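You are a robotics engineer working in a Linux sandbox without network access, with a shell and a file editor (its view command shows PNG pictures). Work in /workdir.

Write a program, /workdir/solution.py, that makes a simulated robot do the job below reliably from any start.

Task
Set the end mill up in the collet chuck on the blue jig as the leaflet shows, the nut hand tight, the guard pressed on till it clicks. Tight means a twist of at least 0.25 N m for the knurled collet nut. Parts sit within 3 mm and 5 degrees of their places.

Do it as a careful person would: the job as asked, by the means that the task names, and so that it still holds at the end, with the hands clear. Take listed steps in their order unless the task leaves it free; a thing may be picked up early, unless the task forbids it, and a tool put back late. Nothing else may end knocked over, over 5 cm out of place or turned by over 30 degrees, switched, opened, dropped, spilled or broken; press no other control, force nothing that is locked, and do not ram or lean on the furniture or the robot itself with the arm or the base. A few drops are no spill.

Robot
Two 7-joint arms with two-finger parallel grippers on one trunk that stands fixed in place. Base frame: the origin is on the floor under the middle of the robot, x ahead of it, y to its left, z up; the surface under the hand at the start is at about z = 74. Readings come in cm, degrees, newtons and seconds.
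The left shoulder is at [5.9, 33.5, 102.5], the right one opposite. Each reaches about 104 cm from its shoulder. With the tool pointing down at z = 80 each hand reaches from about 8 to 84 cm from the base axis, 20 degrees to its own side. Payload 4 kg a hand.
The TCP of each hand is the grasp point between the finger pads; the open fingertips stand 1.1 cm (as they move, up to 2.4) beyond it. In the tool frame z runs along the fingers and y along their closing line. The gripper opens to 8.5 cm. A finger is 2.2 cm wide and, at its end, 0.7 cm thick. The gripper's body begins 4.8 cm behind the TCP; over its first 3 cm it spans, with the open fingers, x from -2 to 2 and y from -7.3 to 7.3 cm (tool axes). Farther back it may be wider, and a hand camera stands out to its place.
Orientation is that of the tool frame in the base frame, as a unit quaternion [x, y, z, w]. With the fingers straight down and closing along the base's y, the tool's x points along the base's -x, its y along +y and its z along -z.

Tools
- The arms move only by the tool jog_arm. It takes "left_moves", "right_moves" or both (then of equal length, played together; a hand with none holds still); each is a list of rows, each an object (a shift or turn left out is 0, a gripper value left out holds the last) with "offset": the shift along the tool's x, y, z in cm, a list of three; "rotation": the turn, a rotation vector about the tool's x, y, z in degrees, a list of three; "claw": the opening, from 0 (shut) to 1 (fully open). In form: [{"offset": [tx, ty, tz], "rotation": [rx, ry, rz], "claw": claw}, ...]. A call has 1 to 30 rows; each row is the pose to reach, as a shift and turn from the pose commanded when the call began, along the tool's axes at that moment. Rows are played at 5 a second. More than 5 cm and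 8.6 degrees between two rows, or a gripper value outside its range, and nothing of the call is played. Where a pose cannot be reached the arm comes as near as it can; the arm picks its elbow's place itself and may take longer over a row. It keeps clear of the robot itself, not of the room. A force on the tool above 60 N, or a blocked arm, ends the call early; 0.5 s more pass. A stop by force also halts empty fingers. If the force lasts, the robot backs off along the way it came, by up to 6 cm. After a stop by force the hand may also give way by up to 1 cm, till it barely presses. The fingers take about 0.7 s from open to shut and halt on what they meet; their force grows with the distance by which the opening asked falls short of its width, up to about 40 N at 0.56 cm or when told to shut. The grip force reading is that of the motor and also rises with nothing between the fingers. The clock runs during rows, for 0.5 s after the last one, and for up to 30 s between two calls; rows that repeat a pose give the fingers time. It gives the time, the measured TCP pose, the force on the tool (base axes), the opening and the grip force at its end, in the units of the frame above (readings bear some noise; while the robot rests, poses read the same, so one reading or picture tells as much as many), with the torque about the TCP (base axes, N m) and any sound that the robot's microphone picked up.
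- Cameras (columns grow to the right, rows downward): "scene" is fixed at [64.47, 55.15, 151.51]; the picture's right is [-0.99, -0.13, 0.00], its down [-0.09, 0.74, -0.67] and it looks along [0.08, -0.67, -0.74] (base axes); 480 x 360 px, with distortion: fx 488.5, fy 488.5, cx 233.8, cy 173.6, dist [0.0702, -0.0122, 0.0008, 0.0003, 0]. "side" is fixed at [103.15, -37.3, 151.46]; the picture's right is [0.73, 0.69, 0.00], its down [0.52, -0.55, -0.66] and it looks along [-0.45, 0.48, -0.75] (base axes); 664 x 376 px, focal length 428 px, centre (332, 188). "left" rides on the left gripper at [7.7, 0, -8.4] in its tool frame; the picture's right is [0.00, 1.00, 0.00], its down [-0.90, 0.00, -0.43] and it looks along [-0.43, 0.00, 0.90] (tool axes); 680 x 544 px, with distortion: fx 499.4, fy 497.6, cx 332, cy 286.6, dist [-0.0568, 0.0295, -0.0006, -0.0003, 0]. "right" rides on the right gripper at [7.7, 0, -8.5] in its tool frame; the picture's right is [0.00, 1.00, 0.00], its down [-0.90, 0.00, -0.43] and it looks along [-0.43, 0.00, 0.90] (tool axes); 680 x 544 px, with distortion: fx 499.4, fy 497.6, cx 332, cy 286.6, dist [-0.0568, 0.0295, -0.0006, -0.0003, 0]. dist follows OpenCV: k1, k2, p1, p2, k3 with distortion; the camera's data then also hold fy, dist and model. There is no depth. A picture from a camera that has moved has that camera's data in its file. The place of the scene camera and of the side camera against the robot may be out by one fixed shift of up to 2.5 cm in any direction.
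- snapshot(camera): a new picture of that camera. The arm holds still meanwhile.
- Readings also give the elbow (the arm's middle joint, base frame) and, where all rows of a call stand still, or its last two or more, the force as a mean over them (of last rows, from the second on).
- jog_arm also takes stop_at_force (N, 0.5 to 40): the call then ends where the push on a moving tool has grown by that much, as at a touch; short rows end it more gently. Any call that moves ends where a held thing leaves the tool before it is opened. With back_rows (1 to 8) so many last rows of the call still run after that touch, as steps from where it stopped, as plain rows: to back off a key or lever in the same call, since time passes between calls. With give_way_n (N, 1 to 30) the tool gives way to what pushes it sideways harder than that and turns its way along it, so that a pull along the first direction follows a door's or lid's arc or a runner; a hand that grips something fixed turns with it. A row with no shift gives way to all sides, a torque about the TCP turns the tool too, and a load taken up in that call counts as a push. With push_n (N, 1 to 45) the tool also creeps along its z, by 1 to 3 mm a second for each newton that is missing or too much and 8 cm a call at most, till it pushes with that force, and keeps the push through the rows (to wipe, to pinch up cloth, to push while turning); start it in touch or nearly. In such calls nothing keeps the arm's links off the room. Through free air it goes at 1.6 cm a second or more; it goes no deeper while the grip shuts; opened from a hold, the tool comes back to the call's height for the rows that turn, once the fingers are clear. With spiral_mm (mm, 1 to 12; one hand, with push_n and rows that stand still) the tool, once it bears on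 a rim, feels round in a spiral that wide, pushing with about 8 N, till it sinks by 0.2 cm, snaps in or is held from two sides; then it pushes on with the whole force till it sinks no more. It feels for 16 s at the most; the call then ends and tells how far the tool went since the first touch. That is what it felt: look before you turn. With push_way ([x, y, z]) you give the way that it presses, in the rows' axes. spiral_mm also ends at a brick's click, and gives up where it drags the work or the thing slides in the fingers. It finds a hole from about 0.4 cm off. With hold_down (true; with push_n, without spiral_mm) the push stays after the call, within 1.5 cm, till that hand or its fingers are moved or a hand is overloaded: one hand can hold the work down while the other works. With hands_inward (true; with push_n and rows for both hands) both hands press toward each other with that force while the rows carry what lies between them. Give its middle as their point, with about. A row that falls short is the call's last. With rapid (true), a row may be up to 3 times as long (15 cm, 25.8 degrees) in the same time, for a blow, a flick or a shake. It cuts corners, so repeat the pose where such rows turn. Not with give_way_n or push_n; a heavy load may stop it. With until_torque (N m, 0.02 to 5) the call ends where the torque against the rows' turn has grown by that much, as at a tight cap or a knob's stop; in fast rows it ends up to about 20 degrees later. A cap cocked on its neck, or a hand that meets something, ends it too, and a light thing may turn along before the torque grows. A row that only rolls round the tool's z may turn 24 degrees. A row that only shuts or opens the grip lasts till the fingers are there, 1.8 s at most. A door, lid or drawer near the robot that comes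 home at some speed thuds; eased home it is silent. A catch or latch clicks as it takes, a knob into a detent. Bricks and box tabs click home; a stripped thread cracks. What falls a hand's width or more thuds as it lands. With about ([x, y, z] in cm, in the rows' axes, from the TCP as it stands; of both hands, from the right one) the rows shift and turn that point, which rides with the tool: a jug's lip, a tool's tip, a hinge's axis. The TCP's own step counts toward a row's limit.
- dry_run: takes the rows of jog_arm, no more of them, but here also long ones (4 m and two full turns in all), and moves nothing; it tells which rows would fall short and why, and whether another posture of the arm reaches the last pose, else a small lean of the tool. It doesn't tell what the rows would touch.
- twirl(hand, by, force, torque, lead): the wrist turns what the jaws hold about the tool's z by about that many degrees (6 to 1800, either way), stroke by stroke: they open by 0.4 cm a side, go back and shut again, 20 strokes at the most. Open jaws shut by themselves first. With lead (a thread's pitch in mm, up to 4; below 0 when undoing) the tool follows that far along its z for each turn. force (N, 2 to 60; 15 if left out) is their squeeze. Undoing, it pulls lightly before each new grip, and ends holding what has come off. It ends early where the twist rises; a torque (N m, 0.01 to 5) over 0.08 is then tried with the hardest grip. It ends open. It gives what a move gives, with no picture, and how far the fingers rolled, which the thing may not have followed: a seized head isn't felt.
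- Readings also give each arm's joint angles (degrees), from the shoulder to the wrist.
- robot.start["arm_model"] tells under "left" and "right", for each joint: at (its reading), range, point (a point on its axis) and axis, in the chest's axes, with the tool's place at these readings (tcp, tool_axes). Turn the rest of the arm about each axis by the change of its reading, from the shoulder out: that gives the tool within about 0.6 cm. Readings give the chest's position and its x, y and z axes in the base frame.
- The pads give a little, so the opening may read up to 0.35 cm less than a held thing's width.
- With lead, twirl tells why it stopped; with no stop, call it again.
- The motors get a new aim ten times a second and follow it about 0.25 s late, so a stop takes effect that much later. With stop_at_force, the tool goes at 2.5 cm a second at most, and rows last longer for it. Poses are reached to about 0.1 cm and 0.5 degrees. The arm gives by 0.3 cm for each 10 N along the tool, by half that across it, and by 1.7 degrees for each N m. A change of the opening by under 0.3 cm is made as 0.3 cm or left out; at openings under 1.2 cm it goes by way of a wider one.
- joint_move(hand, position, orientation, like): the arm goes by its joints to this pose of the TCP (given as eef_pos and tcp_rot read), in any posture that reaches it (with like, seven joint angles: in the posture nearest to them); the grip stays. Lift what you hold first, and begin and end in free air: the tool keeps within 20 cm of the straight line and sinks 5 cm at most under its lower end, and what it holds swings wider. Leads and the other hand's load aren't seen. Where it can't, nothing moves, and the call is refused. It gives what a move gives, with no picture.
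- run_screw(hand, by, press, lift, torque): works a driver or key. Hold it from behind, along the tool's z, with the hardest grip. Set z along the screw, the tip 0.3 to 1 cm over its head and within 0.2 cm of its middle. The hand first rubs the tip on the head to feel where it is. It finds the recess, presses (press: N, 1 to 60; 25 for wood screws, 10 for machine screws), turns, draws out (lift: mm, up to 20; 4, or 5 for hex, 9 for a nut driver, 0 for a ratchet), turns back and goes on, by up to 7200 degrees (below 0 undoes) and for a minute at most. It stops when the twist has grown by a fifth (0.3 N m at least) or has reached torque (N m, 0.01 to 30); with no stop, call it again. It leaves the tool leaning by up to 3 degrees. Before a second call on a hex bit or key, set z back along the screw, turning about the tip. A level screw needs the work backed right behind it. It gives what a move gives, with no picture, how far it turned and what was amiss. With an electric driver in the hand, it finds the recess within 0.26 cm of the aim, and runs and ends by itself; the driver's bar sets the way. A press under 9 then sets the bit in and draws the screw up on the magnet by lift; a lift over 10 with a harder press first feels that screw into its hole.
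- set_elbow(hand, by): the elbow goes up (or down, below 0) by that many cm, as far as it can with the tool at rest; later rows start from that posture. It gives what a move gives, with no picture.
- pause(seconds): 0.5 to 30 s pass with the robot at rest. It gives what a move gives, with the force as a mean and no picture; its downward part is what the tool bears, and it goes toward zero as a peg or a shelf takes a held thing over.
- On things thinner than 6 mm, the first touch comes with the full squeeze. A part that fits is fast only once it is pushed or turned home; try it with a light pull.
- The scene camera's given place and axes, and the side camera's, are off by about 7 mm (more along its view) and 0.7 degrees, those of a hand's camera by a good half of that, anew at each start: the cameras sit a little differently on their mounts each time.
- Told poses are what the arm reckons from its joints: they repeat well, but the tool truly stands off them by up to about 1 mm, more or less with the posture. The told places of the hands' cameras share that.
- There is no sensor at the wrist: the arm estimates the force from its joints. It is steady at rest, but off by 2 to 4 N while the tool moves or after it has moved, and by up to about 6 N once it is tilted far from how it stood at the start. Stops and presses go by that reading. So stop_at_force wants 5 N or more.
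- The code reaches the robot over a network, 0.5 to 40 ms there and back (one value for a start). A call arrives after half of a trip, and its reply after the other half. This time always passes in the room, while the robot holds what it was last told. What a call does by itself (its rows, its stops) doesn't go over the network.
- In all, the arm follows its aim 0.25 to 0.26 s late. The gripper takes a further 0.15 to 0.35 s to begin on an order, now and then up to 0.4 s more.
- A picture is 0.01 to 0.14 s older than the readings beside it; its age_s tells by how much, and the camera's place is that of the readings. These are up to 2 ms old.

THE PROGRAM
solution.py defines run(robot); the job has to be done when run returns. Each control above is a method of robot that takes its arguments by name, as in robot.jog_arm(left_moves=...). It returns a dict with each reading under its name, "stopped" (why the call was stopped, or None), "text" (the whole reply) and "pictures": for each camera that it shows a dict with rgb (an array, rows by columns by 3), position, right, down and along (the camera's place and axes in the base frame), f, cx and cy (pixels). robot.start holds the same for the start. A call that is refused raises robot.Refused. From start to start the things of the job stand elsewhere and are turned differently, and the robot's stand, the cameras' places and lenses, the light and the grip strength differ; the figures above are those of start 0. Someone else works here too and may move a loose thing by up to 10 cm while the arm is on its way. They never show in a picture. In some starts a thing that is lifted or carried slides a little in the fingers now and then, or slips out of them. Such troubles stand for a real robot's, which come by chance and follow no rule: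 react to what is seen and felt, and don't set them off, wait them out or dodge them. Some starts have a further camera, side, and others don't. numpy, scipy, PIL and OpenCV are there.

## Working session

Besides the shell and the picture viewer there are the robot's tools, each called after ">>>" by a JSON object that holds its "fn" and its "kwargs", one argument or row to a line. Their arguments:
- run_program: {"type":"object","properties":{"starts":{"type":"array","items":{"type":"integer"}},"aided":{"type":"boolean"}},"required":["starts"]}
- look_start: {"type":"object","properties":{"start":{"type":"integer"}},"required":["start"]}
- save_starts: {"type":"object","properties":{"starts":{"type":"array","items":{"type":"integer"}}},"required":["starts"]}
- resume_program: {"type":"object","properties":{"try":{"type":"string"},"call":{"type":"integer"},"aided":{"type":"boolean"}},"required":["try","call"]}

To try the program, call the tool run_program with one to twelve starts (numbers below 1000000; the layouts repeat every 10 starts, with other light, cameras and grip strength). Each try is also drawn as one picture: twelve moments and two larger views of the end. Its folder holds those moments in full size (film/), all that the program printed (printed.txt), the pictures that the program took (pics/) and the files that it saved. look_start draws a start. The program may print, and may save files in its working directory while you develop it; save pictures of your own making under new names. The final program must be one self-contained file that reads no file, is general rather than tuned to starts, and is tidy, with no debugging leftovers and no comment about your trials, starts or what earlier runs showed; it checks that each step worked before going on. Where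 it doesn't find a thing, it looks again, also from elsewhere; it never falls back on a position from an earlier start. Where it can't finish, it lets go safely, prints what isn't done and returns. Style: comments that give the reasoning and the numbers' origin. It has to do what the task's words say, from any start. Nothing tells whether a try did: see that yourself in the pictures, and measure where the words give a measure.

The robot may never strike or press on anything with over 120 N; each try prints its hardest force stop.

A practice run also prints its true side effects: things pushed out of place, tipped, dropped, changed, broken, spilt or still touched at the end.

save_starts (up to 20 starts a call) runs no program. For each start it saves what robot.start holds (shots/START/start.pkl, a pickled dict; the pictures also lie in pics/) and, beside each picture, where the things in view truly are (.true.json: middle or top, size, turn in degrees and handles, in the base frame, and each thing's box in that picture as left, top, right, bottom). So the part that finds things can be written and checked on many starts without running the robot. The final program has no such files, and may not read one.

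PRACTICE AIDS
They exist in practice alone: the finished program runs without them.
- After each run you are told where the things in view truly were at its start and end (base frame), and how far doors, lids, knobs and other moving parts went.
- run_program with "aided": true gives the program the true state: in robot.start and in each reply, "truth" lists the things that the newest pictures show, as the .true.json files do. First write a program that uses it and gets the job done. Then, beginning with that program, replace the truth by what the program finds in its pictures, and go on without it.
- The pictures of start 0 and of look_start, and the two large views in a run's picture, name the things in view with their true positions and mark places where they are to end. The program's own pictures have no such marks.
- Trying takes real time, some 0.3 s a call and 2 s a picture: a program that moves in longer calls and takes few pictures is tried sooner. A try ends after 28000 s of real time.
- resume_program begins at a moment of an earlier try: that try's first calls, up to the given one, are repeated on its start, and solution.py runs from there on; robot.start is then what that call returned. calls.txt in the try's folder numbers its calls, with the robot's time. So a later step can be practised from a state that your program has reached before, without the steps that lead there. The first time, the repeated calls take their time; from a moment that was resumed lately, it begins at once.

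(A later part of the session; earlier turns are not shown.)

```bash
cd /workdir && ls && wc -l src/*.py solution.py
```

```text
__pycache__
build.sh
dev
kept
lib.py
pics
py
runs
shots
solution.py
src
start0
   114 src/10_head.py
   141 src/20_shapes.py
    65 src/30_things.py
   390 src/40_vision.py
   227 src/50_arm.py
   738 src/60_job.py
  1653 solution.py
  3328 total
```

```bash
cd /workdir && cat src/60_job.py
```

```text
# --------------------------------------------------------------------------- the job

# least: the score that it beats where it is, and falls short of where it isn't; width: what the
# jaws close on; reach: how far below its top the fingers may come, so that they stay clear of its
# rack and of the chuck; lying: its tilt when it lies on the table; seat and mouth: how high over
# the jig's foot its top is when in place, and the top of what it has to find (keys, holder, collet,
# mill); rack and slot: where it is kept, and its top's place there.
Part = namedtuple("Part", "name shape least length width reach lying seat mouth rack slot")
PARTS = [Part("holder", HOLDER, 0.36, 12.3, 3.0, 2.65, 76, 14.0, 9.8, "stand", (0, 0, 14.0)),
         Part("collet", COLLET, 0.45, 3.8, 2.0, 1.55, 90, 15.0, 14.0, "block", (-6, 0, 5.2)),
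         Part("mill", MILL, 0.24, 8.9, 1.0, 3.75, 90, 20.1, 15.0, "block", (0, 0, 9.3)),
         Part("nut", NUT, 0.45, 2.6, 4.2, 2.25, 90, 15.85, 20.1, None, None),
         Part("guard", GUARD, 0.42, 3.6, 1.8, 1.9, 90, 20.55, 20.1, "block", (6, 0, 5.0))]
# What stands on the table at the start: its origin's height, and the turn after which it looks the same.
STANDING = [("jig", JIG, 0, 180), ("stand", STAND, 0, 90), ("block", BLOCK, 0, 180), ("nut", NUT, 2.6, 1)]

# Whatever stands on the table, seen or not, is no higher than the holder in its stand.
CLUTTER = Body(Shape([Box((45, -60, 0), (95, 60, 14))]), frame(TABLE * UP))
# Places to look down on; a picture takes in about 45 x 30 cm of the table.
LOOKOUTS = [(67, 14), (67, -14), (57, 0), (78, 0), (58, 32), (58, -32), (78, 30), (78, -30), (87, 24), (87, -24)]
SEEN = 0.6                      # the jig, a rack and the nut score 0.7 to 0.95, anything else 0.5 at most
PLAY = 1.8                      # the jaws come down this much wider than the part
TOUCH = 8                       # a force that tells of a touch: twice the error of the estimate
HOME = 0.45                     # a part that is down reads up to this much short: the arm backs off after a touch
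# The angle between the fingers and the part's downward axis, whether the camera is on the side of
# its foot, and what that way of holding it counts against a plan. The arms don't reach the jig
# with the fingers straight down; the flat angles are for parts that lie.
STYLES = [(25, False, 0), (18, False, 1), (35, False, 2), (50, False, 4), (65, False, 0), (65, True, 2),
          (78, False, 0), (78, True, 2), (90, False, 1), (90, True, 3), (102, False, 5)]

Load = namedtuple("Load", "arm part held origin")   # held: its pose in the tool frame; origin: the tool pose that took it
Plan = namedtuple("Plan", "cost arm grip goal")     # grip: the tool pose at the part; goal: the part's pose after


def note(*words):    # DEV
    pass    # DEV
# DEV
# DEV
def pads(part):
    """The middle of the pads' ends in the tool frame, when they hold the part."""
    return UP * (finger_reach(part.width) - 1.07)


def hover(part, seat):
    """The part's pose over its seat, with its foot 2 cm over the mouth."""
    return shifted(seat, (part.mouth + 2 + part.length - part.seat) * UP)


def grip_on(part, heading, tilt, under=False, depth=None):
    """The tool pose, in the part's frame, that has its axis through the middle of the pads, at a depth below its top."""
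    axes = tool_axes(heading, tilt, under)
    depth = part.reach - abs(axes[2]) @ (1.1, 0, 1.07) if depth is None else depth
    return frame(-depth * UP - axes @ pads(part), axes)


class Job:
    def __init__(self, robot):
        self.rig = Rig(robot)
        self.things = {}                # bodies by name, where they were last seen
        self.last_seen = {}             # poses by name: where to look first for what has gone missing
        self.racked = {part.name for part in PARTS}     # the parts that stand where they are kept
        self.placed = []                # the parts that sit in the chuck
        self.laid = Counter()           # how often each has been laid down to be taken afresh
        self.shunned = []               # tool poses that have not worked out
        self.futile = []                # the places at which a part has been sought since one was last held
        self.load = None
        self.calibrated = self.tight = self.clicked = False

    def others(self, *names):
        return [body for name, body in self.things.items() if name not in names]

    def forget(self, name):
        if name in self.things:
            self.last_seen[name] = self.things.pop(name).pose

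    # ----------------------------------------------------------------------- getting about

    def go(self, arm, pose, make_room=True):
        """Travels to a pose over all that is on the table; an idle other hand makes room."""
        def travel():
            load = Body(self.load.part.shape, self.load.held) if self.load and self.load.arm is arm else None
            return arm.travel(pose, [CLUTTER, arm.other.body] + [self.things[name] for name in self.placed], load)

        distance, angle = apart(arm.pose, pose)
        if distance < 0.3 and angle < 1.5:
            return
        taken = distances(apply(pose, arm.body.shape.skin), [arm.other.body]).min() < 4
        if not taken and travel():
            return
        self.check_hold()
        if make_room and not (self.load and self.load.arm is arm.other):
            self.park(arm.other)
            if travel():
                return
            self.check_hold()
        self.shunned.append(pose)
        raise Trouble(f"the {arm.side} arm does not get to {np.round(pose[:3, 3])}")

    def carry(self, pose):
        """Takes what is held to a pose."""
        self.go(self.load.arm, pose @ inverse(self.load.held))
        self.check_hold()

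    def park(self, arm):
        self.go(arm, frame((58, 27 * arm.outward, TABLE + 28), tool_axes(-10 * arm.outward, 25)), make_room=False)

    def look_from(self, arm, pose):
        self.go(arm, pose)
        arm.clear_view()
        return arm.look()

    def post(self, arm):
        """The pose from which a hand watches the chuck from its side, almost level and across the other's view."""
        return viewpoint(self.things["jig"].pose[:3, 3] + 17 * UP, 25, tool_axes(-58 * arm.outward, 50, True))

    def watch(self, arm):
        self.go(arm, self.post(arm))
        arm.clear_view()

    # ----------------------------------------------------------------------- finding

    def survey(self, place):
        """Looks straight down on a place of the table; gives the view."""
        arm = self.rig.left if place[1] > 0 else self.rig.right
        view = self.look_from(arm, viewpoint(np.r_[place, TABLE], 37, tool_axes(-10 * arm.outward, 28)))
        self.take_stock(view)
        return view

    def slant_views(self, target, count):
        """Views down on a point at 45 degrees, from sides that are easy to reach, open and well apart."""
        around, options, views = circle(target[2], 1.5, 0.5, target[:2])[0], [], []
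        for arm, heading in itertools.product(self.rig.arms, range(0, 360, 20)):
            pose = viewpoint(target, 30, tool_axes(heading, 20, True))
            cost = arm.strain(pose) + max(-arm.outward * target[1], 0)
            if np.isfinite(cost) and distances(apply(pose, hand_shape(OPEN).skin), self.others()).min() > 2:
                cost += 20 * hidden(around, (pose @ CAMERA)[:3, 3], self.others()).mean()
                options.append((cost, heading, arm, pose))
        options.sort(key=lambda option: option[0])
        while options and len(views) < count:
            _, heading, arm, pose = options.pop(0)
            with contextlib.suppress(Trouble):      # then it is the next best side
                views.append(self.look_from(arm, pose))
                options = [option for option in options if 50 < abs(wrap(option[1] - heading)) < 130]
        return views

    def take_stock(self, view):
        """Notes the racks and the nut where they show in a view, and the jig if it is not known yet."""
        for name, shape, height, period in STANDING["jig" in self.things:None if "nut" in self.racked else -1]:
            others = self.others(name, *self.stock(name))
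            fits = [fit_on_table([view], Body(shape, pose), others)
                    for pose in sweep(view, shape, frame((TABLE + height) * UP), period, others, 3)]
            for pose, score in credible(view, shape, fits, others)[:1]:
                note(name, "surveyed", score, pose)
                # Nobody moves a thing by over 10 cm; what looks like it farther off is something else.
                if score > SEEN and (name not in self.things or apart(pose, self.things[name].pose)[0] < 13):
                    self.set_standing(name, Body(shape, self.right_way_round(view, pose) if name == "block" else pose))

    def right_way_round(self, view, block):
        """The block looks the same from both ends: it lies as it last did or, at first, with the orange guard at its end."""
        ways = [block, turned(block, 180 * UP, block[:3, 3])]
        if "block" in self.last_seen:
            return min(ways, key=lambda way: apart(way, self.last_seen["block"])[1])
        ends = [view.project(apply(way, (6, 0, 4.5))) for way in ways]
        redness = [np.divide(*cv2.getRectSubPix(view.rgb, (9, 9), (end.real, end.imag)).mean((0, 1))[:2]) for end in ends]
        return ways[int(np.argmax(redness))]

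    def stock(self, rack):
        return [part.name for part in PARTS if part.rack == rack and part.name in self.racked]

    def set_standing(self, name, body):
        """Notes where a thing stands; the parts in a rack go with it."""
        for part in PARTS:
            if part.rack == name and part.name in self.racked:
                axes = self.things[part.name].pose[:3, :3] if part.name in self.things else np.eye(3)
                self.things[part.name] = Body(part.shape, frame(apply(body.pose, part.slot), axes))
        self.things[name], self.last_seen[name] = body, body.pose

    def get_bearings(self):
        """Finds the jig, and measures it and the hands' cameras against each other."""
        for number, place in enumerate(LOOKOUTS):
            self.survey(place)
            if number > 0 and "jig" in self.things:
                break
        else:
            raise Trouble("the jig is not to be seen")
        jig, views = self.things["jig"].pose, []
        for arm in self.rig.arms:
            # Near and far, steep and flat, and with the camera both ways up, so that its errors show.
            for distance, heading, tilt, under in ((20, 30, 25, False), (26, 0, 45, False), (24, 85, 25, True)):
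                axes = tool_axes(-heading * arm.outward, tilt, under)
                views.append(self.look_from(arm, viewpoint(jig[:3, 3] + 7 * UP, distance, axes)))
            views.append(self.look_from(arm, self.post(arm)))
        jig, mounts = calibrate(views, jig)
        fits = [scores([view], Body(JIG, jig), [])[0] for view in views]
        note("calibrated", np.array(fits), jig, *[np.r_[m[:3, 3], turn_of(m[:3, :3])] for m in mounts.values()])
        if np.median(fits) < SEEN:
            del self.things["jig"]
            raise Trouble("the cameras do not agree on where the jig is")
        self.things["jig"], self.calibrated = Body(JIG, jig), True
        for arm in self.rig.arms:
            arm.mount = mounts[arm.side]

    def fit(self, views, part, pose, reach, rise=(0, 0)):
        """An upright part's best fit within reach of a pose sideways and within rise (lowest, highest) of its height."""
        others = self.others(part.name)
        shifts = grid((level(0), reach, 0.1), (level(90), reach, 0.1), (UP, (rise[1] - rise[0]) / 2, 0.1))
        pose, _ = search(views, part.shape, [pose], shifts + np.mean(rise) * UP, others)
        lean = 0.3 if len(views) == 1 else 2        # one view tells little of height and lean
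        return refine(views, Body(part.shape, respin(views[0], part.shape, pose, others)), others,
                      [0.2, 0.2, lean / 8, lean, lean, 3], frame(apply(pose, part.shape.middle)))

    def measure(self, view, part, reach):
        """Measures the part anew in a close view, by way of its rack if it is in one."""
        name = part.rack if part.name in self.racked and part.rack else part.name
        shape = self.things[name].shape
        pose, score = fit_on_table([view], self.things[name], self.others(name), reach)
        note(name, "measured", score, pose)
        if score < (0.8 * SEEN if part.name in self.racked else 0.6 * part.least):
            for gone in [name] + self.stock(name):
                self.forget(gone)
            raise Trouble(f"the {name} is no longer where it was")
        self.set_standing(name, Body(shape, pose))
        if name == part.rack:
            pose, score = self.fit([view], part, self.things[part.name].pose, 0.1)
            note(part.name, "measured", score, pose)
            self.things[part.name] = Body(part.shape, pose)

    def candidates(self, views, part, place, reach):
        """The fits (pose, score) of a part near a place, the best first: loose, or back in its rack."""
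        fits = spot(views, part.shape, part.lying, place, reach, self.others())
        if part.rack in self.things:
            slot = frame(apply(self.things[part.rack].pose, part.slot))
            if np.linalg.norm(slot[:2, 3] - place) < 2 * reach:
                fits += [self.fit(views, part, slot, 0.2),      # in its hole, or with its foot in the hole's mouth
                         fit_cocked(views, part.shape, shifted(slot, UP), -part.length, self.others())]
        fits = distinct(part.shape, fits)
        if part.name == "mill":
            # Any straight edge fits half its outline, and either end fits alike: its flutes tell,
            # unless it stands, which it does on its shank.
            ways = [max((pose, flipped(MILL, pose)), key=lambda way: flutes(views, way) + (way[2, 2] > 0.75))
                    for pose, _ in fits]
            fits = [(way, 0.6 * score * min(flutes(views, way) / 0.1, 1) ** 2) for way, (_, score) in zip(ways, fits)]
        # What the hand has gone for in vain may only look like the part.
        fits = [(pose, score * 0.85 ** sum(np.linalg.norm(apply(pose, part.shape.middle) - at) < 2 for at in self.futile))
                for pose, score in fits]
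        fits.sort(key=lambda fit: -fit[1])
        for pose, score in fits[:3]:    # DEV
            note(part.name, "candidate", score, apply(pose, part.shape.middle), pose[:3, 2])
        return fits

    def examine(self, part, point):
        """Looks closely from three sides at what may be the part; gives the best fit there (pose, score)."""
        views = [self.survey(point[:2])] + self.slant_views(point, 2)
        pose, score = (self.candidates(views, part, point[:2], 2) or [(frame(point), 0)])[0]
        ways = [pose, flipped(part.shape, pose)]
        if part.name == "collet":
            pose = max(ways, key=lambda way: way[2, 2])
< truncated lines 259-454 >
...(part.width + PLAY)
        self.go(arm, shifted(grip, max(over, arm.pose[2, 3] - grip[2, 3]) * UP))
        arm.move(shifted(grip, over * UP), 1, stop_at_force=TOUCH)
        self.measure(arm.look(), part, 0.4)
        grip = shifted(grip, (self.things[part.name].pose - before)[:3, 3] * (1, 1, 0))
        arm.move(shifted(grip, (over - 1) * UP))
        arm.move(grip, step=0.4, stop_at_force=TOUCH)
        self.forget(part.name)
        self.racked.discard(part.name)
        if apart(arm.pose, grip)[0] > 0.5:
            self.shunned.append(grip)
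            raise Trouble(f"the hand touched something on its way to the {part.name}")
        arm.open(0)
        note(part.name, "gap", arm.gap)
        if abs(arm.gap - part.width) > 0.35:
            arm.open(part.width + PLAY)
            self.shunned.append(grip)
            raise Trouble(f"the jaws missed the {part.name}")
        self.load, self.futile = Load(arm, part, held, arm.pose), []
        if before[2, 2] < 0.9:      # held off its middle it may swing down, so it is turned only where there is room for that
            arm.move(shifted(arm.pose, max(TABLE + 14 + part.length - arm.pose[2, 3], 5) * UP), 2)
            self.check_hold()
        return goal

    def check_hold(self):
        if self.load and self.load.arm.gap < self.load.part.width - 0.45:
            (arm, part, _, _), self.load = self.load, None
            self.last_seen[part.name] = arm.pose
            note(part.name, "slipped", arm.pose)
            raise Trouble(f"the {part.name} slipped out of the fingers")

    # ----------------------------------------------------------------------- placing

    def let_go(self):
        (arm, part, _, _), self.load = self.load, None
        arm.open(part.width + PLAY)
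        self.last_seen[part.name] = arm.pose

    def lower(self, *way, feel=False):
        """Lowers what is held through some poses till it bears; gives how far it is then above the last one."""
        arm, held = self.load.arm, self.load.held
        for pose in way:
            if arm.move(pose @ inverse(held), 0.25, stop_at_force=TOUCH)["stopped"]:
                break
        self.check_hold()
        note(self.load.part.name, "lowered", arm.pose @ held, "to go", (arm.pose @ held - way[-1])[:3, 3], arm.read("ft_force"))
        if feel and (arm.pose @ held - way[-1])[2, 3] > 1.15:       # higher than the keys stand: it is on a rim
            arm.play([arm.pose] * 3, push_n=TOUCH, spiral_mm=4, push_way=(-arm.pose[2, :3]).tolist())
            self.check_hold()
            note(self.load.part.name, "felt", arm.pose @ held, "to go", (arm.pose @ held - way[-1])[:3, 3], arm.read("ft_force"))
        return (arm.pose @ held - way[-1])[2, 3]

    def set_down(self, pose):
        self.carry(shifted(pose, (self.load.part.length + 1) * UP))
        self.lower(pose, feel=pose[2, 2] > 0.9)
        self.let_go()

    def lay_down(self, goal):
        _, part, held, _ = self.load
        skin = np.vstack([part.shape.skin, apply(inverse(held), hand_shape(part.width).skin)])
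        self.set_down(shifted(goal, (TABLE + 0.15 - apply(goal, skin)[:, 2].min()) * UP))
        self.laid[part.name] += 1

    def put_back(self):
        """Takes a part that is still in the fingers back to where it came from."""
        if self.load:
            self.rig.call("pause", seconds=0.5)
            self.check_hold()
            arm, part, held, origin = self.load
            home = self.last_seen[part.name]
            # If it has swung too far to be set down as it was, the hand at least goes back as it came.
            self.set_down(home if np.isfinite(self.awkwardness(arm, part, home @ inverse(held))) else origin @ held)

    def chuck_views(self, arm, hiding):
        """Both hands' views of the chuck, each set right by the jig in it."""
        return [register(each.look(), self.things["jig"], self.others("jig") + hiding) for each in (arm, arm.other)]

    def sight(self):
        """Measures how the part lies in the fingers, where it may have slid or swung."""
        arm, part, held, _ = self.load
        views = self.chuck_views(arm, [Body(part.shape, arm.pose @ held)])
        tool, others = views[0].hands[0].pose, self.others()
        # The flat jaws keep its axis in the plane between them.
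        held = turned(held, swing_to(held[:3, 2], held[:3, 2] * (1, 0, 1)), pads(part))
        pose = tool @ shifted(held, (0, -held[1, 3], 0))
        across, axis = np.cross(tool[:3, 1], pose[:3, 2]), pose[:3, 2]
        about = frame(apply(tool, pads(part)), np.column_stack([across, tool[:3, 1], axis]))
        for swing, slide in ((12, 1.2), (60, 2.4)):
            poses = [turned(pose, turn * tool[:3, 1], about[:3, 3]) for turn in steps(swing, 1.5)]
            found, _ = search(views, part.shape, poses, grid((axis, slide, 0.1), (across, slide / 2, 0.1)), others)
            found, score = refine(views, Body(part.shape, respin(views[0], part.shape, found, others, 12)), others,
                                  [0.3, 0.04, 0.3, 0.3, 3, 0.01], about)
            note(part.name, "held", score, found, apply(found, -part.length * UP), "expected", apply(pose, -part.length * UP))
            if score > max(part.least, 0.35):
                self.load = self.load._replace(held=inverse(arm.pose) @ found)
                return
        raise Trouble(f"the {part.name} is not to be made out in the fingers")

    def line_up(self, seat):
        """Brings what is held upright over the chuck by sight; gives the seat to go for."""
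        arm, part, _, _ = self.load

        def cost(pose, watched):
            return self.awkwardness(arm, part, shifted(pose, 0.7 * UP) @ inverse(self.load.held), watched)

        for _ in range(6):
            self.carry(hover(part, seat))
            self.watch(arm.other)
            self.check_hold()
            self.sight()
            if not np.isfinite(cost(seat, False)):      # it has swung: the hand has to come from another side
                _, _, seat = min(self.seatings(part), key=lambda seating: seating[0] + cost(seating[2], True))
            if not np.isfinite(cost(seat, False)):
                break
            pose, goal = arm.pose @ self.load.held, hover(part, seat)
            if np.linalg.norm((pose - goal)[:3, 3] / (0.4, 0.4, 1)) < 1 and apart(pose, goal)[1] < 4:
                return seat
        raise Trouble(f"the {part.name} hangs askew in the fingers")

    def find_keys(self, end, short):
        """Tries the holder at other turns, as its slots take the keys only within 1.5 degrees; leaves it at the best."""
        def lower_at(spin):
            spun = end @ frame(axes=rotation(spin * UP))
            self.load.arm.move(shifted(spun, 1.6 * UP) @ inverse(self.load.held))
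            return self.lower(spun)

        shorts = {0: short}
        for spin in (2.5, -2.5, 5, -5):
            shorts[spin] = lower_at(spin)
            if shorts[spin] < HOME:
                return
        lower_at(min(shorts, key=shorts.get))

    def insert(self, seat):
        """Carries what is held over the chuck and lowers it in."""
        arm, part, _, _ = self.load
        for misses in range(8):
            seat = self.line_up(seat)
            # The collet goes in deeper than the fingers can follow; it drops the rest.
            end = shifted(seat, (0.7 if part.name == "collet" else -0.1) * UP)
            # The way halts just before the mouth and the seat, so that the arm meets them on its aim.
            # The narrowest mouth, the collet's, takes the mill from 0.13 cm off, which is about as well
            # as it is seen. Feeling round may wring a part from the fingers, so looking again comes first.
            short = self.lower(shifted(hover(part, seat), -1.5 * UP), shifted(end, 1.6 * UP), end, feel=misses > 1)
            on_keys = part.name == "holder" and HOME <= short < 1.6
            if on_keys:
                self.find_keys(end, short)
            if on_keys or short < HOME:
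                return self.let_go()
            arm.move(shifted(arm.pose, (hover(part, seat)[2, 3] - end[2, 3] - short) * UP), 1.5)
        self.shunned.append(arm.pose)
        raise Trouble(f"the {part.name} does not go in")

    def inspect(self, arm, part, sunk=0.0, over=0.28):
        """Looks for the part in the chuck from two sides, notes it if it is there, and tells whether it sits right."""
        seat = shifted(self.seat(part), -sunk * UP)
        self.go(arm, viewpoint(seat[:3, 3] - UP, 21, tool_axes(-25 * arm.outward, 55)))
        self.watch(arm.other)
        arm.clear_view()
        views = self.chuck_views(arm, [Body(part.shape, seat)])
        pose, score = self.fit(views, part, seat, 0.4, (-0.6, 4))
        if score < part.least and part.name == "nut":           # it may hang on the mill's tip like a hat
            hanging = shifted(self.things["jig"].pose, (part.mouth + 0.2) * UP)
            pose, score = fit_cocked(views, NUT, hanging, -part.length / 2, self.others("nut"))
        off = pose[:3, 3] - seat[:3, 3]
        note(part.name, "inspected", score, pose, off)
        if score < part.least:
            return False
        self.things[part.name] = Body(part.shape, pose)
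        # The task allows 0.3 cm and 5 degrees. Sideways, a part that is down is held by its bore.
        right = -0.28 < off[2] < over and pose[2, 2] > np.cos(np.radians(4))
        if right and part.name not in self.placed:
            self.placed.append(part.name)
        return right

    def install(self, part):
        self.futile.append(apply(self.things[part.name].pose, part.shape.middle))
        plan = self.plan(part)
        if plan is None:
            return self.nudge(part)
        goal = self.pick(part, plan)
        arm = self.load.arm
        if goal[2, 2] < 0.9:
            return self.lay_down(goal)
        self.insert(goal)
        if not self.inspect(arm, part):
            raise Trouble(f"the {part.name} does not sit right")

    def tighten(self, nut):
        """Screws the nut down in quarter turns about its own axis, till it resists."""
        arm, seat = self.rig.right, shifted(self.seat(nut), -0.3 * UP)
        gone = firm = 0

        def grip(heading, sink=0.0):
            return shifted(frame(seat[:3, 3]) @ grip_on(nut, heading, 28), -sink * UP)

        self.watch(arm.other)
        self.go(arm, shifted(grip(30), 9 * UP))
        arm.open(nut.width + 1.4)
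        if arm.move(grip(30), 0.5, stop_at_force=TOUCH)["stopped"]:
            raise Trouble("the hand touched something on its way to the nut")
        # It is down after three turns: twelve strokes. A weak grip may then slip without the twist
        # being felt; the pads hold about 0.02 N m for each newton, so from 13 N on that is tight too.
        for _ in range(24):
            arm.move(grip(75))
            arm.open(0)
            squeeze = float(arm.read("gripper_force"))
            if abs(arm.gap - nut.width) > 0.35 or squeeze < 13:
                arm.open(nut.width + 1.4)
                raise Trouble("the jaws do not hold the nut")
            # The twist is estimated from the joints, to within 0.25 N m; so twice the twist needed
            # is asked for, if the grip is up to that. The thread draws 0.15 cm in a turn.
            reply = arm.play([grip(75 - turn, 0.15 * turn / 360) for turn in range(6, 91, 6)],
                             until_torque=np.clip(squeeze / 65, 0.35, 0.5))
            gone += 75 - heading_of(arm.pose[:3, 2])
            firm += gone > 1080 and "torque" in (reply["stopped"] or "")
            note("stroke", gone, bool(reply["stopped"]), heading_of(arm.pose[:3, 2]), arm.read("moment")[2], arm.gap, squeeze, arm.read("ft_force"))
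            arm.open(nut.width + 1.4)
            if firm == 3:
                break
        arm.move(grip(30))
        # Its thread has drawn it down by 0.45 cm, or it has only jammed on top.
        self.tight = self.inspect(arm, nut, 0.45, 0.15)
        if not self.tight:
            raise Trouble("the nut has not come tight")
        self.rig.clicks = 0             # the next one is the guard's

    def press(self, guard):
        """Presses on the guard with the shut fingertips, harder each time, till it clicks."""
        arm, top, axes = self.rig.right, self.things["guard"].pose[:3, 3], tool_axes(25, 25)
        touch = frame(top - axes @ (-0.8, 0, finger_reach(0)), axes)        # the tips' lower edge on its middle
        self.go(arm, shifted(touch, 3 * UP))
        arm.open(0)
        for force in (20, 27, 34):      # push fits take 6 to 30 N
            arm.move(shifted(touch, 0.6 * UP))
            arm.move(shifted(touch, -1.8 * UP), 0.15, stop_at_force=force)
            note("guard", "pressed", arm.pose[:3, 3] - touch[:3, 3], arm.read("ft_force"))
            if self.rig.clicks:
                break
        arm.move(shifted(touch, 3 * UP))
        self.clicked = self.inspect(arm, guard) and self.rig.clicks > 0
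        if not self.clicked:
            raise Trouble("the guard has not clicked home")

    def steps_left(self):
        """What is still to do, in the leaflet's order: each step in words, how often it may fail, and the means to it."""
        if not self.calibrated:
            yield "find the jig", 3, self.get_bearings
        for part in PARTS:
            if part.name not in self.things:
                yield f"find the {part.name}", 4, functools.partial(self.locate, part)
            if part.name not in self.placed:
                yield f"put the {part.name} in place", 12, functools.partial(self.install, part)
            if part.name == "nut" and not self.tight:
                yield "tighten the nut", 4, functools.partial(self.tighten, part)
            if part.name == "guard" and not self.clicked:
                yield "press the guard on", 3, functools.partial(self.press, part)


def attempt(words, *acts):
    """Does the acts in turn; tells whether they worked out, and prints why if not."""
    try:
        for act in acts:
            act()
    except (Trouble, ValueError, LookupError) as trouble:       # a fit to a picture that shows nothing fails so
        note("" if isinstance(trouble, Trouble) else __import__("traceback").format_exc())
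        print(f"To {words}: {trouble}.")
        return False
    return True


def run(robot):
    job, setbacks = Job(robot), Counter()
    for _ in range(80):                 # without a mishap it takes eight steps
        words, patience, act = next(job.steps_left(), (None, 0, None))
        if setbacks[words] >= patience:
            break
        setbacks[words] += not attempt(words, job.put_back, act)
    attempt("put down what is held", job.put_back)
    if job.load:
        job.let_go()
    for arm in job.rig.arms:
        attempt("clear the hands", functools.partial(job.park, arm))
    left = [words for words, _, _ in job.steps_left()]
    print("Not done: " + ", ".join(left) + "." if left else "Done.")
```

```bash
cd /workdir && sed -n 252,460p src/60_job.py
```

```text
    def examine(self, part, point):
        """Looks closely from three sides at what may be the part; gives the best fit there (pose, score)."""
        views = [self.survey(point[:2])] + self.slant_views(point, 2)
        pose, score = (self.candidates(views, part, point[:2], 2) or [(frame(point), 0)])[0]
        ways = [pose, flipped(part.shape, pose)]
        if part.name == "collet":
            pose = max(ways, key=lambda way: way[2, 2])
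        elif part.name in ("nut", "guard"):         # their ends differ only in the holes
            pose, _ = max((fit_on_table(views, Body(part.shape, way), self.others(), 0.2) for way in ways),
                          key=lambda fit: fit[1])
        return pose, score

    def locate(self, part):
        """Looks for the part, first where it went missing and then all over the table."""
        places = np.array(LOOKOUTS, float)
        if part.name in self.last_seen:
            last = self.last_seen[part.name][:2, 3]
            if np.linalg.norm(last - self.things["jig"].pose[:2, 3]) < 4:
                self.inspect(self.rig.right, part)
            places = [np.clip(last, (56, -40), (78, 40)), *sorted(places, key=lambda at: np.linalg.norm(at - last))]
        best, merit, examined = None, 0, []
        # Shiny metal mirrors the wood and may score poorly: the longer nothing better turns up, the less is asked.
        for place, enough in zip(places, np.linspace(1.15, 0.75, len(places)) * part.least):
            if part.name in self.things:
                return
            view = self.survey(place)
            if part.name in self.racked:
                continue
            views = [view] + self.slant_views(np.r_[place, TABLE + 2], 1)
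            for pose, score in self.candidates(views, part, place, 12)[:3]:
                point = apply(pose, part.shape.middle)
                if merit < enough and score > 0.7 * part.least and all(np.linalg.norm(point - seen) > 2 for seen in examined):
                    examined.append(point)
                    with contextlib.suppress(Trouble):          # out of reach: then it is not worth knowing
                        best, merit = max((best, merit), self.examine(part, point), key=lambda fit: fit[1])
            if merit > enough:
                self.things[part.name] = Body(part.shape, best)
                if part.rack in self.things and apart(frame(apply(self.things[part.rack].pose, part.slot)), best)[0] < 0.5:
                    self.racked.add(part.name)
                note(part.name, "found", merit, best, apply(best, part.shape.middle), part.name in self.racked)
        if part.name not in self.things:
            self.racked.discard(part.name)          # the next search is for the part by itself
            raise Trouble(f"the {part.name} is not to be seen")

    # ----------------------------------------------------------------------- planning

    def seat(self, part):
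        """The part's pose in the chuck. Tapers and bores keep all parts on the jig's axis."""
        return shifted(self.things["jig"].pose, part.seat * UP)

    def awkwardness(self, arm, part, tool, watched=False, shut=False):
        """Hard postures and little room on the way down to a tool pose; inf where it can't be done."""
        cost = arm.strain(tool)
        if np.isfinite(cost):
            carrying = max(10, TABLE + 20 + part.length * (not shut) - tool[2, 3])
            cost += arm.strain(shifted(tool, carrying * UP)) + (wrap(heading_of(tool[:3, 2]) + 25 * arm.outward) / 70) ** 2
            cost += sum(6 for pose in self.shunned if apart(pose, tool)[1] < 25 and np.linalg.norm((pose - tool)[:2, 3]) < 3)
            skin = hand_shape(0 if shut else part.width + PLAY).skin
            points = np.vstack([apply(shifted(tool, rise * UP), skin) for rise in (0, 2, 5, 9, 14, 19)])
            rooms = [distances(points, [body]).min() for body in self.others(part.name)]
            if watched:
                rooms.append(distances(points, [Body(hand_shape(OPEN), self.post(arm.other))]).min() - 4)
            cost += sum(2 / room if room > 0.1 else np.inf for room in rooms)
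        return cost

    def grips(self, part, pose, styles):
        """The ways to take a part at a pose: their cost, the arm, the tool pose, and the heading and style on the part."""
        skin = np.vstack([hand_shape(part.width).skin, hand_shape(part.width + PLAY).skin])
        lowest = heading_of(-pose[2, :3]) if abs(pose[2, 2]) < 0.99 else 0      # the side it lies on
        for (tilt, under, cost, *depth), turn in itertools.product(styles, range(0, 360, 10)):
            grip = pose @ grip_on(part, lowest + turn, tilt, under, *depth)
            # The hand must not be too flat, nor the jaws so far from level that one passes over the part.
            if grip[2, 2] > -0.67 or abs(grip[2, 1]) > 0.11 * part.width:
                continue
            short = max(TABLE + 0.15 - apply(grip, skin)[:, 2].min(), 0)        # the table keeps the fingers this much higher
            grip = shifted(grip, short * UP)
            for arm in self.rig.arms:
                across = max(-arm.outward * pose[1, 3], 0)
                if across < 12 and short < 1.2:
                    total = cost + self.awkwardness(arm, part, grip) + (short / 0.3) ** 2 + (grip[2, 1] / 0.2) ** 2 + across
                    if np.isfinite(total):
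                        yield total, arm, grip, lowest + turn, tilt, under

    def seatings(self, part, heading=0):
        """The turns about the chuck's axis at which the part may be set in: what each counts, its angle and the pose."""
        # The holder's slots have to face the keys; failing that it is stood on them and taken afresh.
        keyed, seat = part.name == "holder", self.seat(part)
        for cost, spin in [(30 * keyed, bearing - heading) for bearing in range(0, 360, 10)] + [(0, 90), (0, 270)] * keyed:
            yield cost, spin, seat @ frame(axes=rotation(spin * UP))

    def plans_to_seat(self, part, pose):
        @functools.lru_cache(maxsize=None)
        def at_seat(arm, heading, tilt, under):
            return self.awkwardness(arm, part, shifted(self.seat(part), 0.7 * UP) @ grip_on(part, heading, tilt, under), True)

        for cost, arm, grip, heading, tilt, under in self.grips(part, pose, STYLES):
            for extra, spin, goal in self.seatings(part, heading):
                yield Plan(cost + extra + at_seat(arm, round(heading + spin) % 360, tilt, under), arm, grip, goal)

    def plans_to_lay(self, part, pose):
        """For a part on its head, or one that lies badly: it is laid down in the open, to be taken afresh."""
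        detour = 12 + 50 * self.laid[part.name]     # doing so again is a last resort
        depths = [1.5] if part.name == "holder" else {1.0, part.length / 2, part.length - 1.0}
        styles = itertools.product((45, 65, 90, 115, 135), (False, True), [0], depths)
        for cost, arm, grip, heading, _, _ in sorted(self.grips(part, pose, styles), key=lambda way: way[0])[:8]:
            near = np.array([57, 16 * arm.outward, TABLE + 1])
            spots = near + grid((level(0), 2, 2), (level(90), 16, 2))
            merit = np.minimum(distances(spots, self.others(part.name)), 10) - 0.1 * np.linalg.norm(spots - near, axis=1)
            for bearing in range(0, 360, 30):
                goal = (frame(spots[merit.argmax()] * (1, 1, 0), rotation(bearing * UP)) @ resting(part.shape, part.lying)
                        @ frame(axes=rotation(-heading * UP)))
                # With its top toward the robot it is easiest to take.
                there = self.awkwardness(arm, part, goal @ inverse(pose) @ grip) + (wrap(bearing - 180) / 90) ** 2
                yield Plan(detour + cost + there, arm, grip, goal)

    def plan(self, part):
        """The easiest way to take the part and set it in, or to lay it down better; None if there is no way."""
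        pose = self.things[part.name].pose
        ways = [pose]
        if part.name == "collet" and abs(pose[2, 2]) < 0.9:     # either end may go on top
            ways.append(flipped(part.shape, pose))
        plans = [(plan, way) for way in ways for plan in (*self.plans_to_seat(part, way), *self.plans_to_lay(part, way))
                 if np.isfinite(plan.cost)]
        if not plans:
            return None
        best, way = min(plans, key=lambda pair: pair[0].cost)
        self.things[part.name] = Body(part.shape, way)
        note("plan", best.cost, best.arm.side, heading_of(best.grip[:3, 2]), best.grip, "then", best.goal @ inverse(way) @ best.grip)
        return best

    def openings(self, part):
        """The shifts that would bring a part into the open, the best first."""
        pose, others, options = self.things[part.name].pose, self.others(part.name), []
        skin, axis = apply(pose, part.shape.skin), pose[:3, 2]
        # The middles of the two fingers, for each level line across the part on which they might close.
        lines = np.array([level(heading) for heading in range(0, 180, 10) if abs(level(heading) @ axis) < 0.1])
        jaws = skin.mean(0) + (part.width + PLAY + 1.4) / 2 * np.array([lines, -lines])
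        for shift in (length * level(heading) for length in (3, 5, 8, 12) for heading in range(0, 360, 10)):
            free = min(distances(skin + share * shift, others).min() for share in np.linspace(0.1, 1, 10)) > -0.15
            if free and (skin + shift)[:, 0].min() > TABLE_FRONT + 5:
                room = distances((jaws + shift).reshape(-1, 3), others).reshape(2, -1).min(0).max()
                # Room for the jaws counts most, and being near enough for the hand to come from any side;
                # then a short push, and along its axis, so that it does not roll on.
                far, rolling = max((skin + shift)[:, 0].mean() - 70, 0), abs(np.cross(unit(shift), axis)[2])
                options.append((far - 6 * min(room, 2.5) + np.linalg.norm(shift) / 4 + 2 * rolling, shift))
        return [shift for _, shift in sorted(options, key=lambda option: option[0])]

    def pushes(self, part, shift):
        """The ways to push a part by a shift with the shut fingertips: their cost, the arm, its first and last pose."""
        body, tips, way = self.things[part.name], hand_shape(0).skin, unit(shift)
        skin = apply(body.pose, part.shape.skin)
        for heading, tilt, aside in itertools.product(steps(150, 15), (15, 35, 53), steps(1.4, 0.7)):
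            axes = tool_axes(heading, tilt)
            first = frame(skin.mean(0) + aside * np.cross(UP, way) - finger_reach(0) * axes[:, 2], axes)
            first = shifted(first, (skin[:, 2].min() + 0.3 - apply(first, tips)[:, 2].min()) * UP)
            if distances(apply(first, tips), [body]).min() > -0.15:         # they would slip past it
                continue
            while distances(apply(first, tips), [body]).min() < 0.4:
                first = shifted(first, -0.3 * way)
            if any(np.linalg.norm((pose - first)[:3, 3]) < 1.5 for pose in self.shunned):
                continue
            arm = self.rig.left if first[1, 3] > 0 else self.rig.right
            stops = [shifted(first, share * (shift + 0.5 * way)) for share in (0, 0.33, 0.67, 1)]
            costs = list(itertools.takewhile(np.isfinite, (self.awkwardness(arm, part, stop, shut=True) for stop in stops)))
            if len(costs) == len(stops):
                yield max(costs) + 3 * abs(aside) + tilt / 5, arm, first, stops[-1]

    # ----------------------------------------------------------------------- picking

    def nudge(self, part):
        """Pushes a part that the jaws can't get round out into the open, to be looked for afresh."""
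        pushes = next(filter(None, (list(self.pushes(part, shift)) for shift in self.openings(part))), None)
        self.forget(part.name)
        self.racked.discard(part.name)
        if not pushes:
            raise Trouble(f"there is no room to take the {part.name}")
        _, arm, first, last = min(pushes, key=lambda push: push[0])
        note(part.name, "nudge", first, last)
        self.go(arm, shifted(first, 14 * UP))
        arm.open(0)
        self.shunned.append(first)      # if it has to be pushed again, then from another place
        for pose in (first, last):
            if arm.move(pose, 0.5, stop_at_force=TOUCH)["stopped"]:
                break
        self.last_seen[part.name] = arm.pose
        arm.move(shifted(arm.pose, 0.5 * unit(first[:3, 3] - last[:3, 3])))

    def pick(self, part, plan):
        """Takes the part; gives the pose that it is bound for."""
        _, arm, grip, _ = plan
        self.watch(arm.other)
        view = self.look_from(arm, shifted(grip, max(12, TABLE + 17 - grip[2, 3]) * UP))
        self.take_stock(view)
        self.measure(view, part, 1.5 if part.name in self.racked else 0.5)
        plan = self.plan(part)
        if plan is None:
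            raise Trouble(f"there is less room round the {part.name} than it seemed")
        _, arm, grip, goal = plan
        before = self.things[part.name].pose
        held = inverse(grip) @ before
        # The fingers stop a little over its highest point for a last look: someone may have moved it.
        over = max(apply(before, part.shape.skin)[:, 2].max() + 2 - apply(grip, hand_shape(part.width).skin)[:, 2].min(), 3)
        arm.open(part.width + PLAY)
        self.go(arm, shifted(grip, max(over, arm.pose[2, 3] - grip[2, 3]) * UP))
        arm.move(shifted(grip, over * UP), 1, stop_at_force=TOUCH)
        self.measure(arm.look(), part, 0.4)
        grip = shifted(grip, (self.things[part.name].pose - before)[:3, 3] * (1, 1, 0))
        arm.move(shifted(grip, (over - 1) * UP))
        arm.move(grip, step=0.4, stop_at_force=TOUCH)
```

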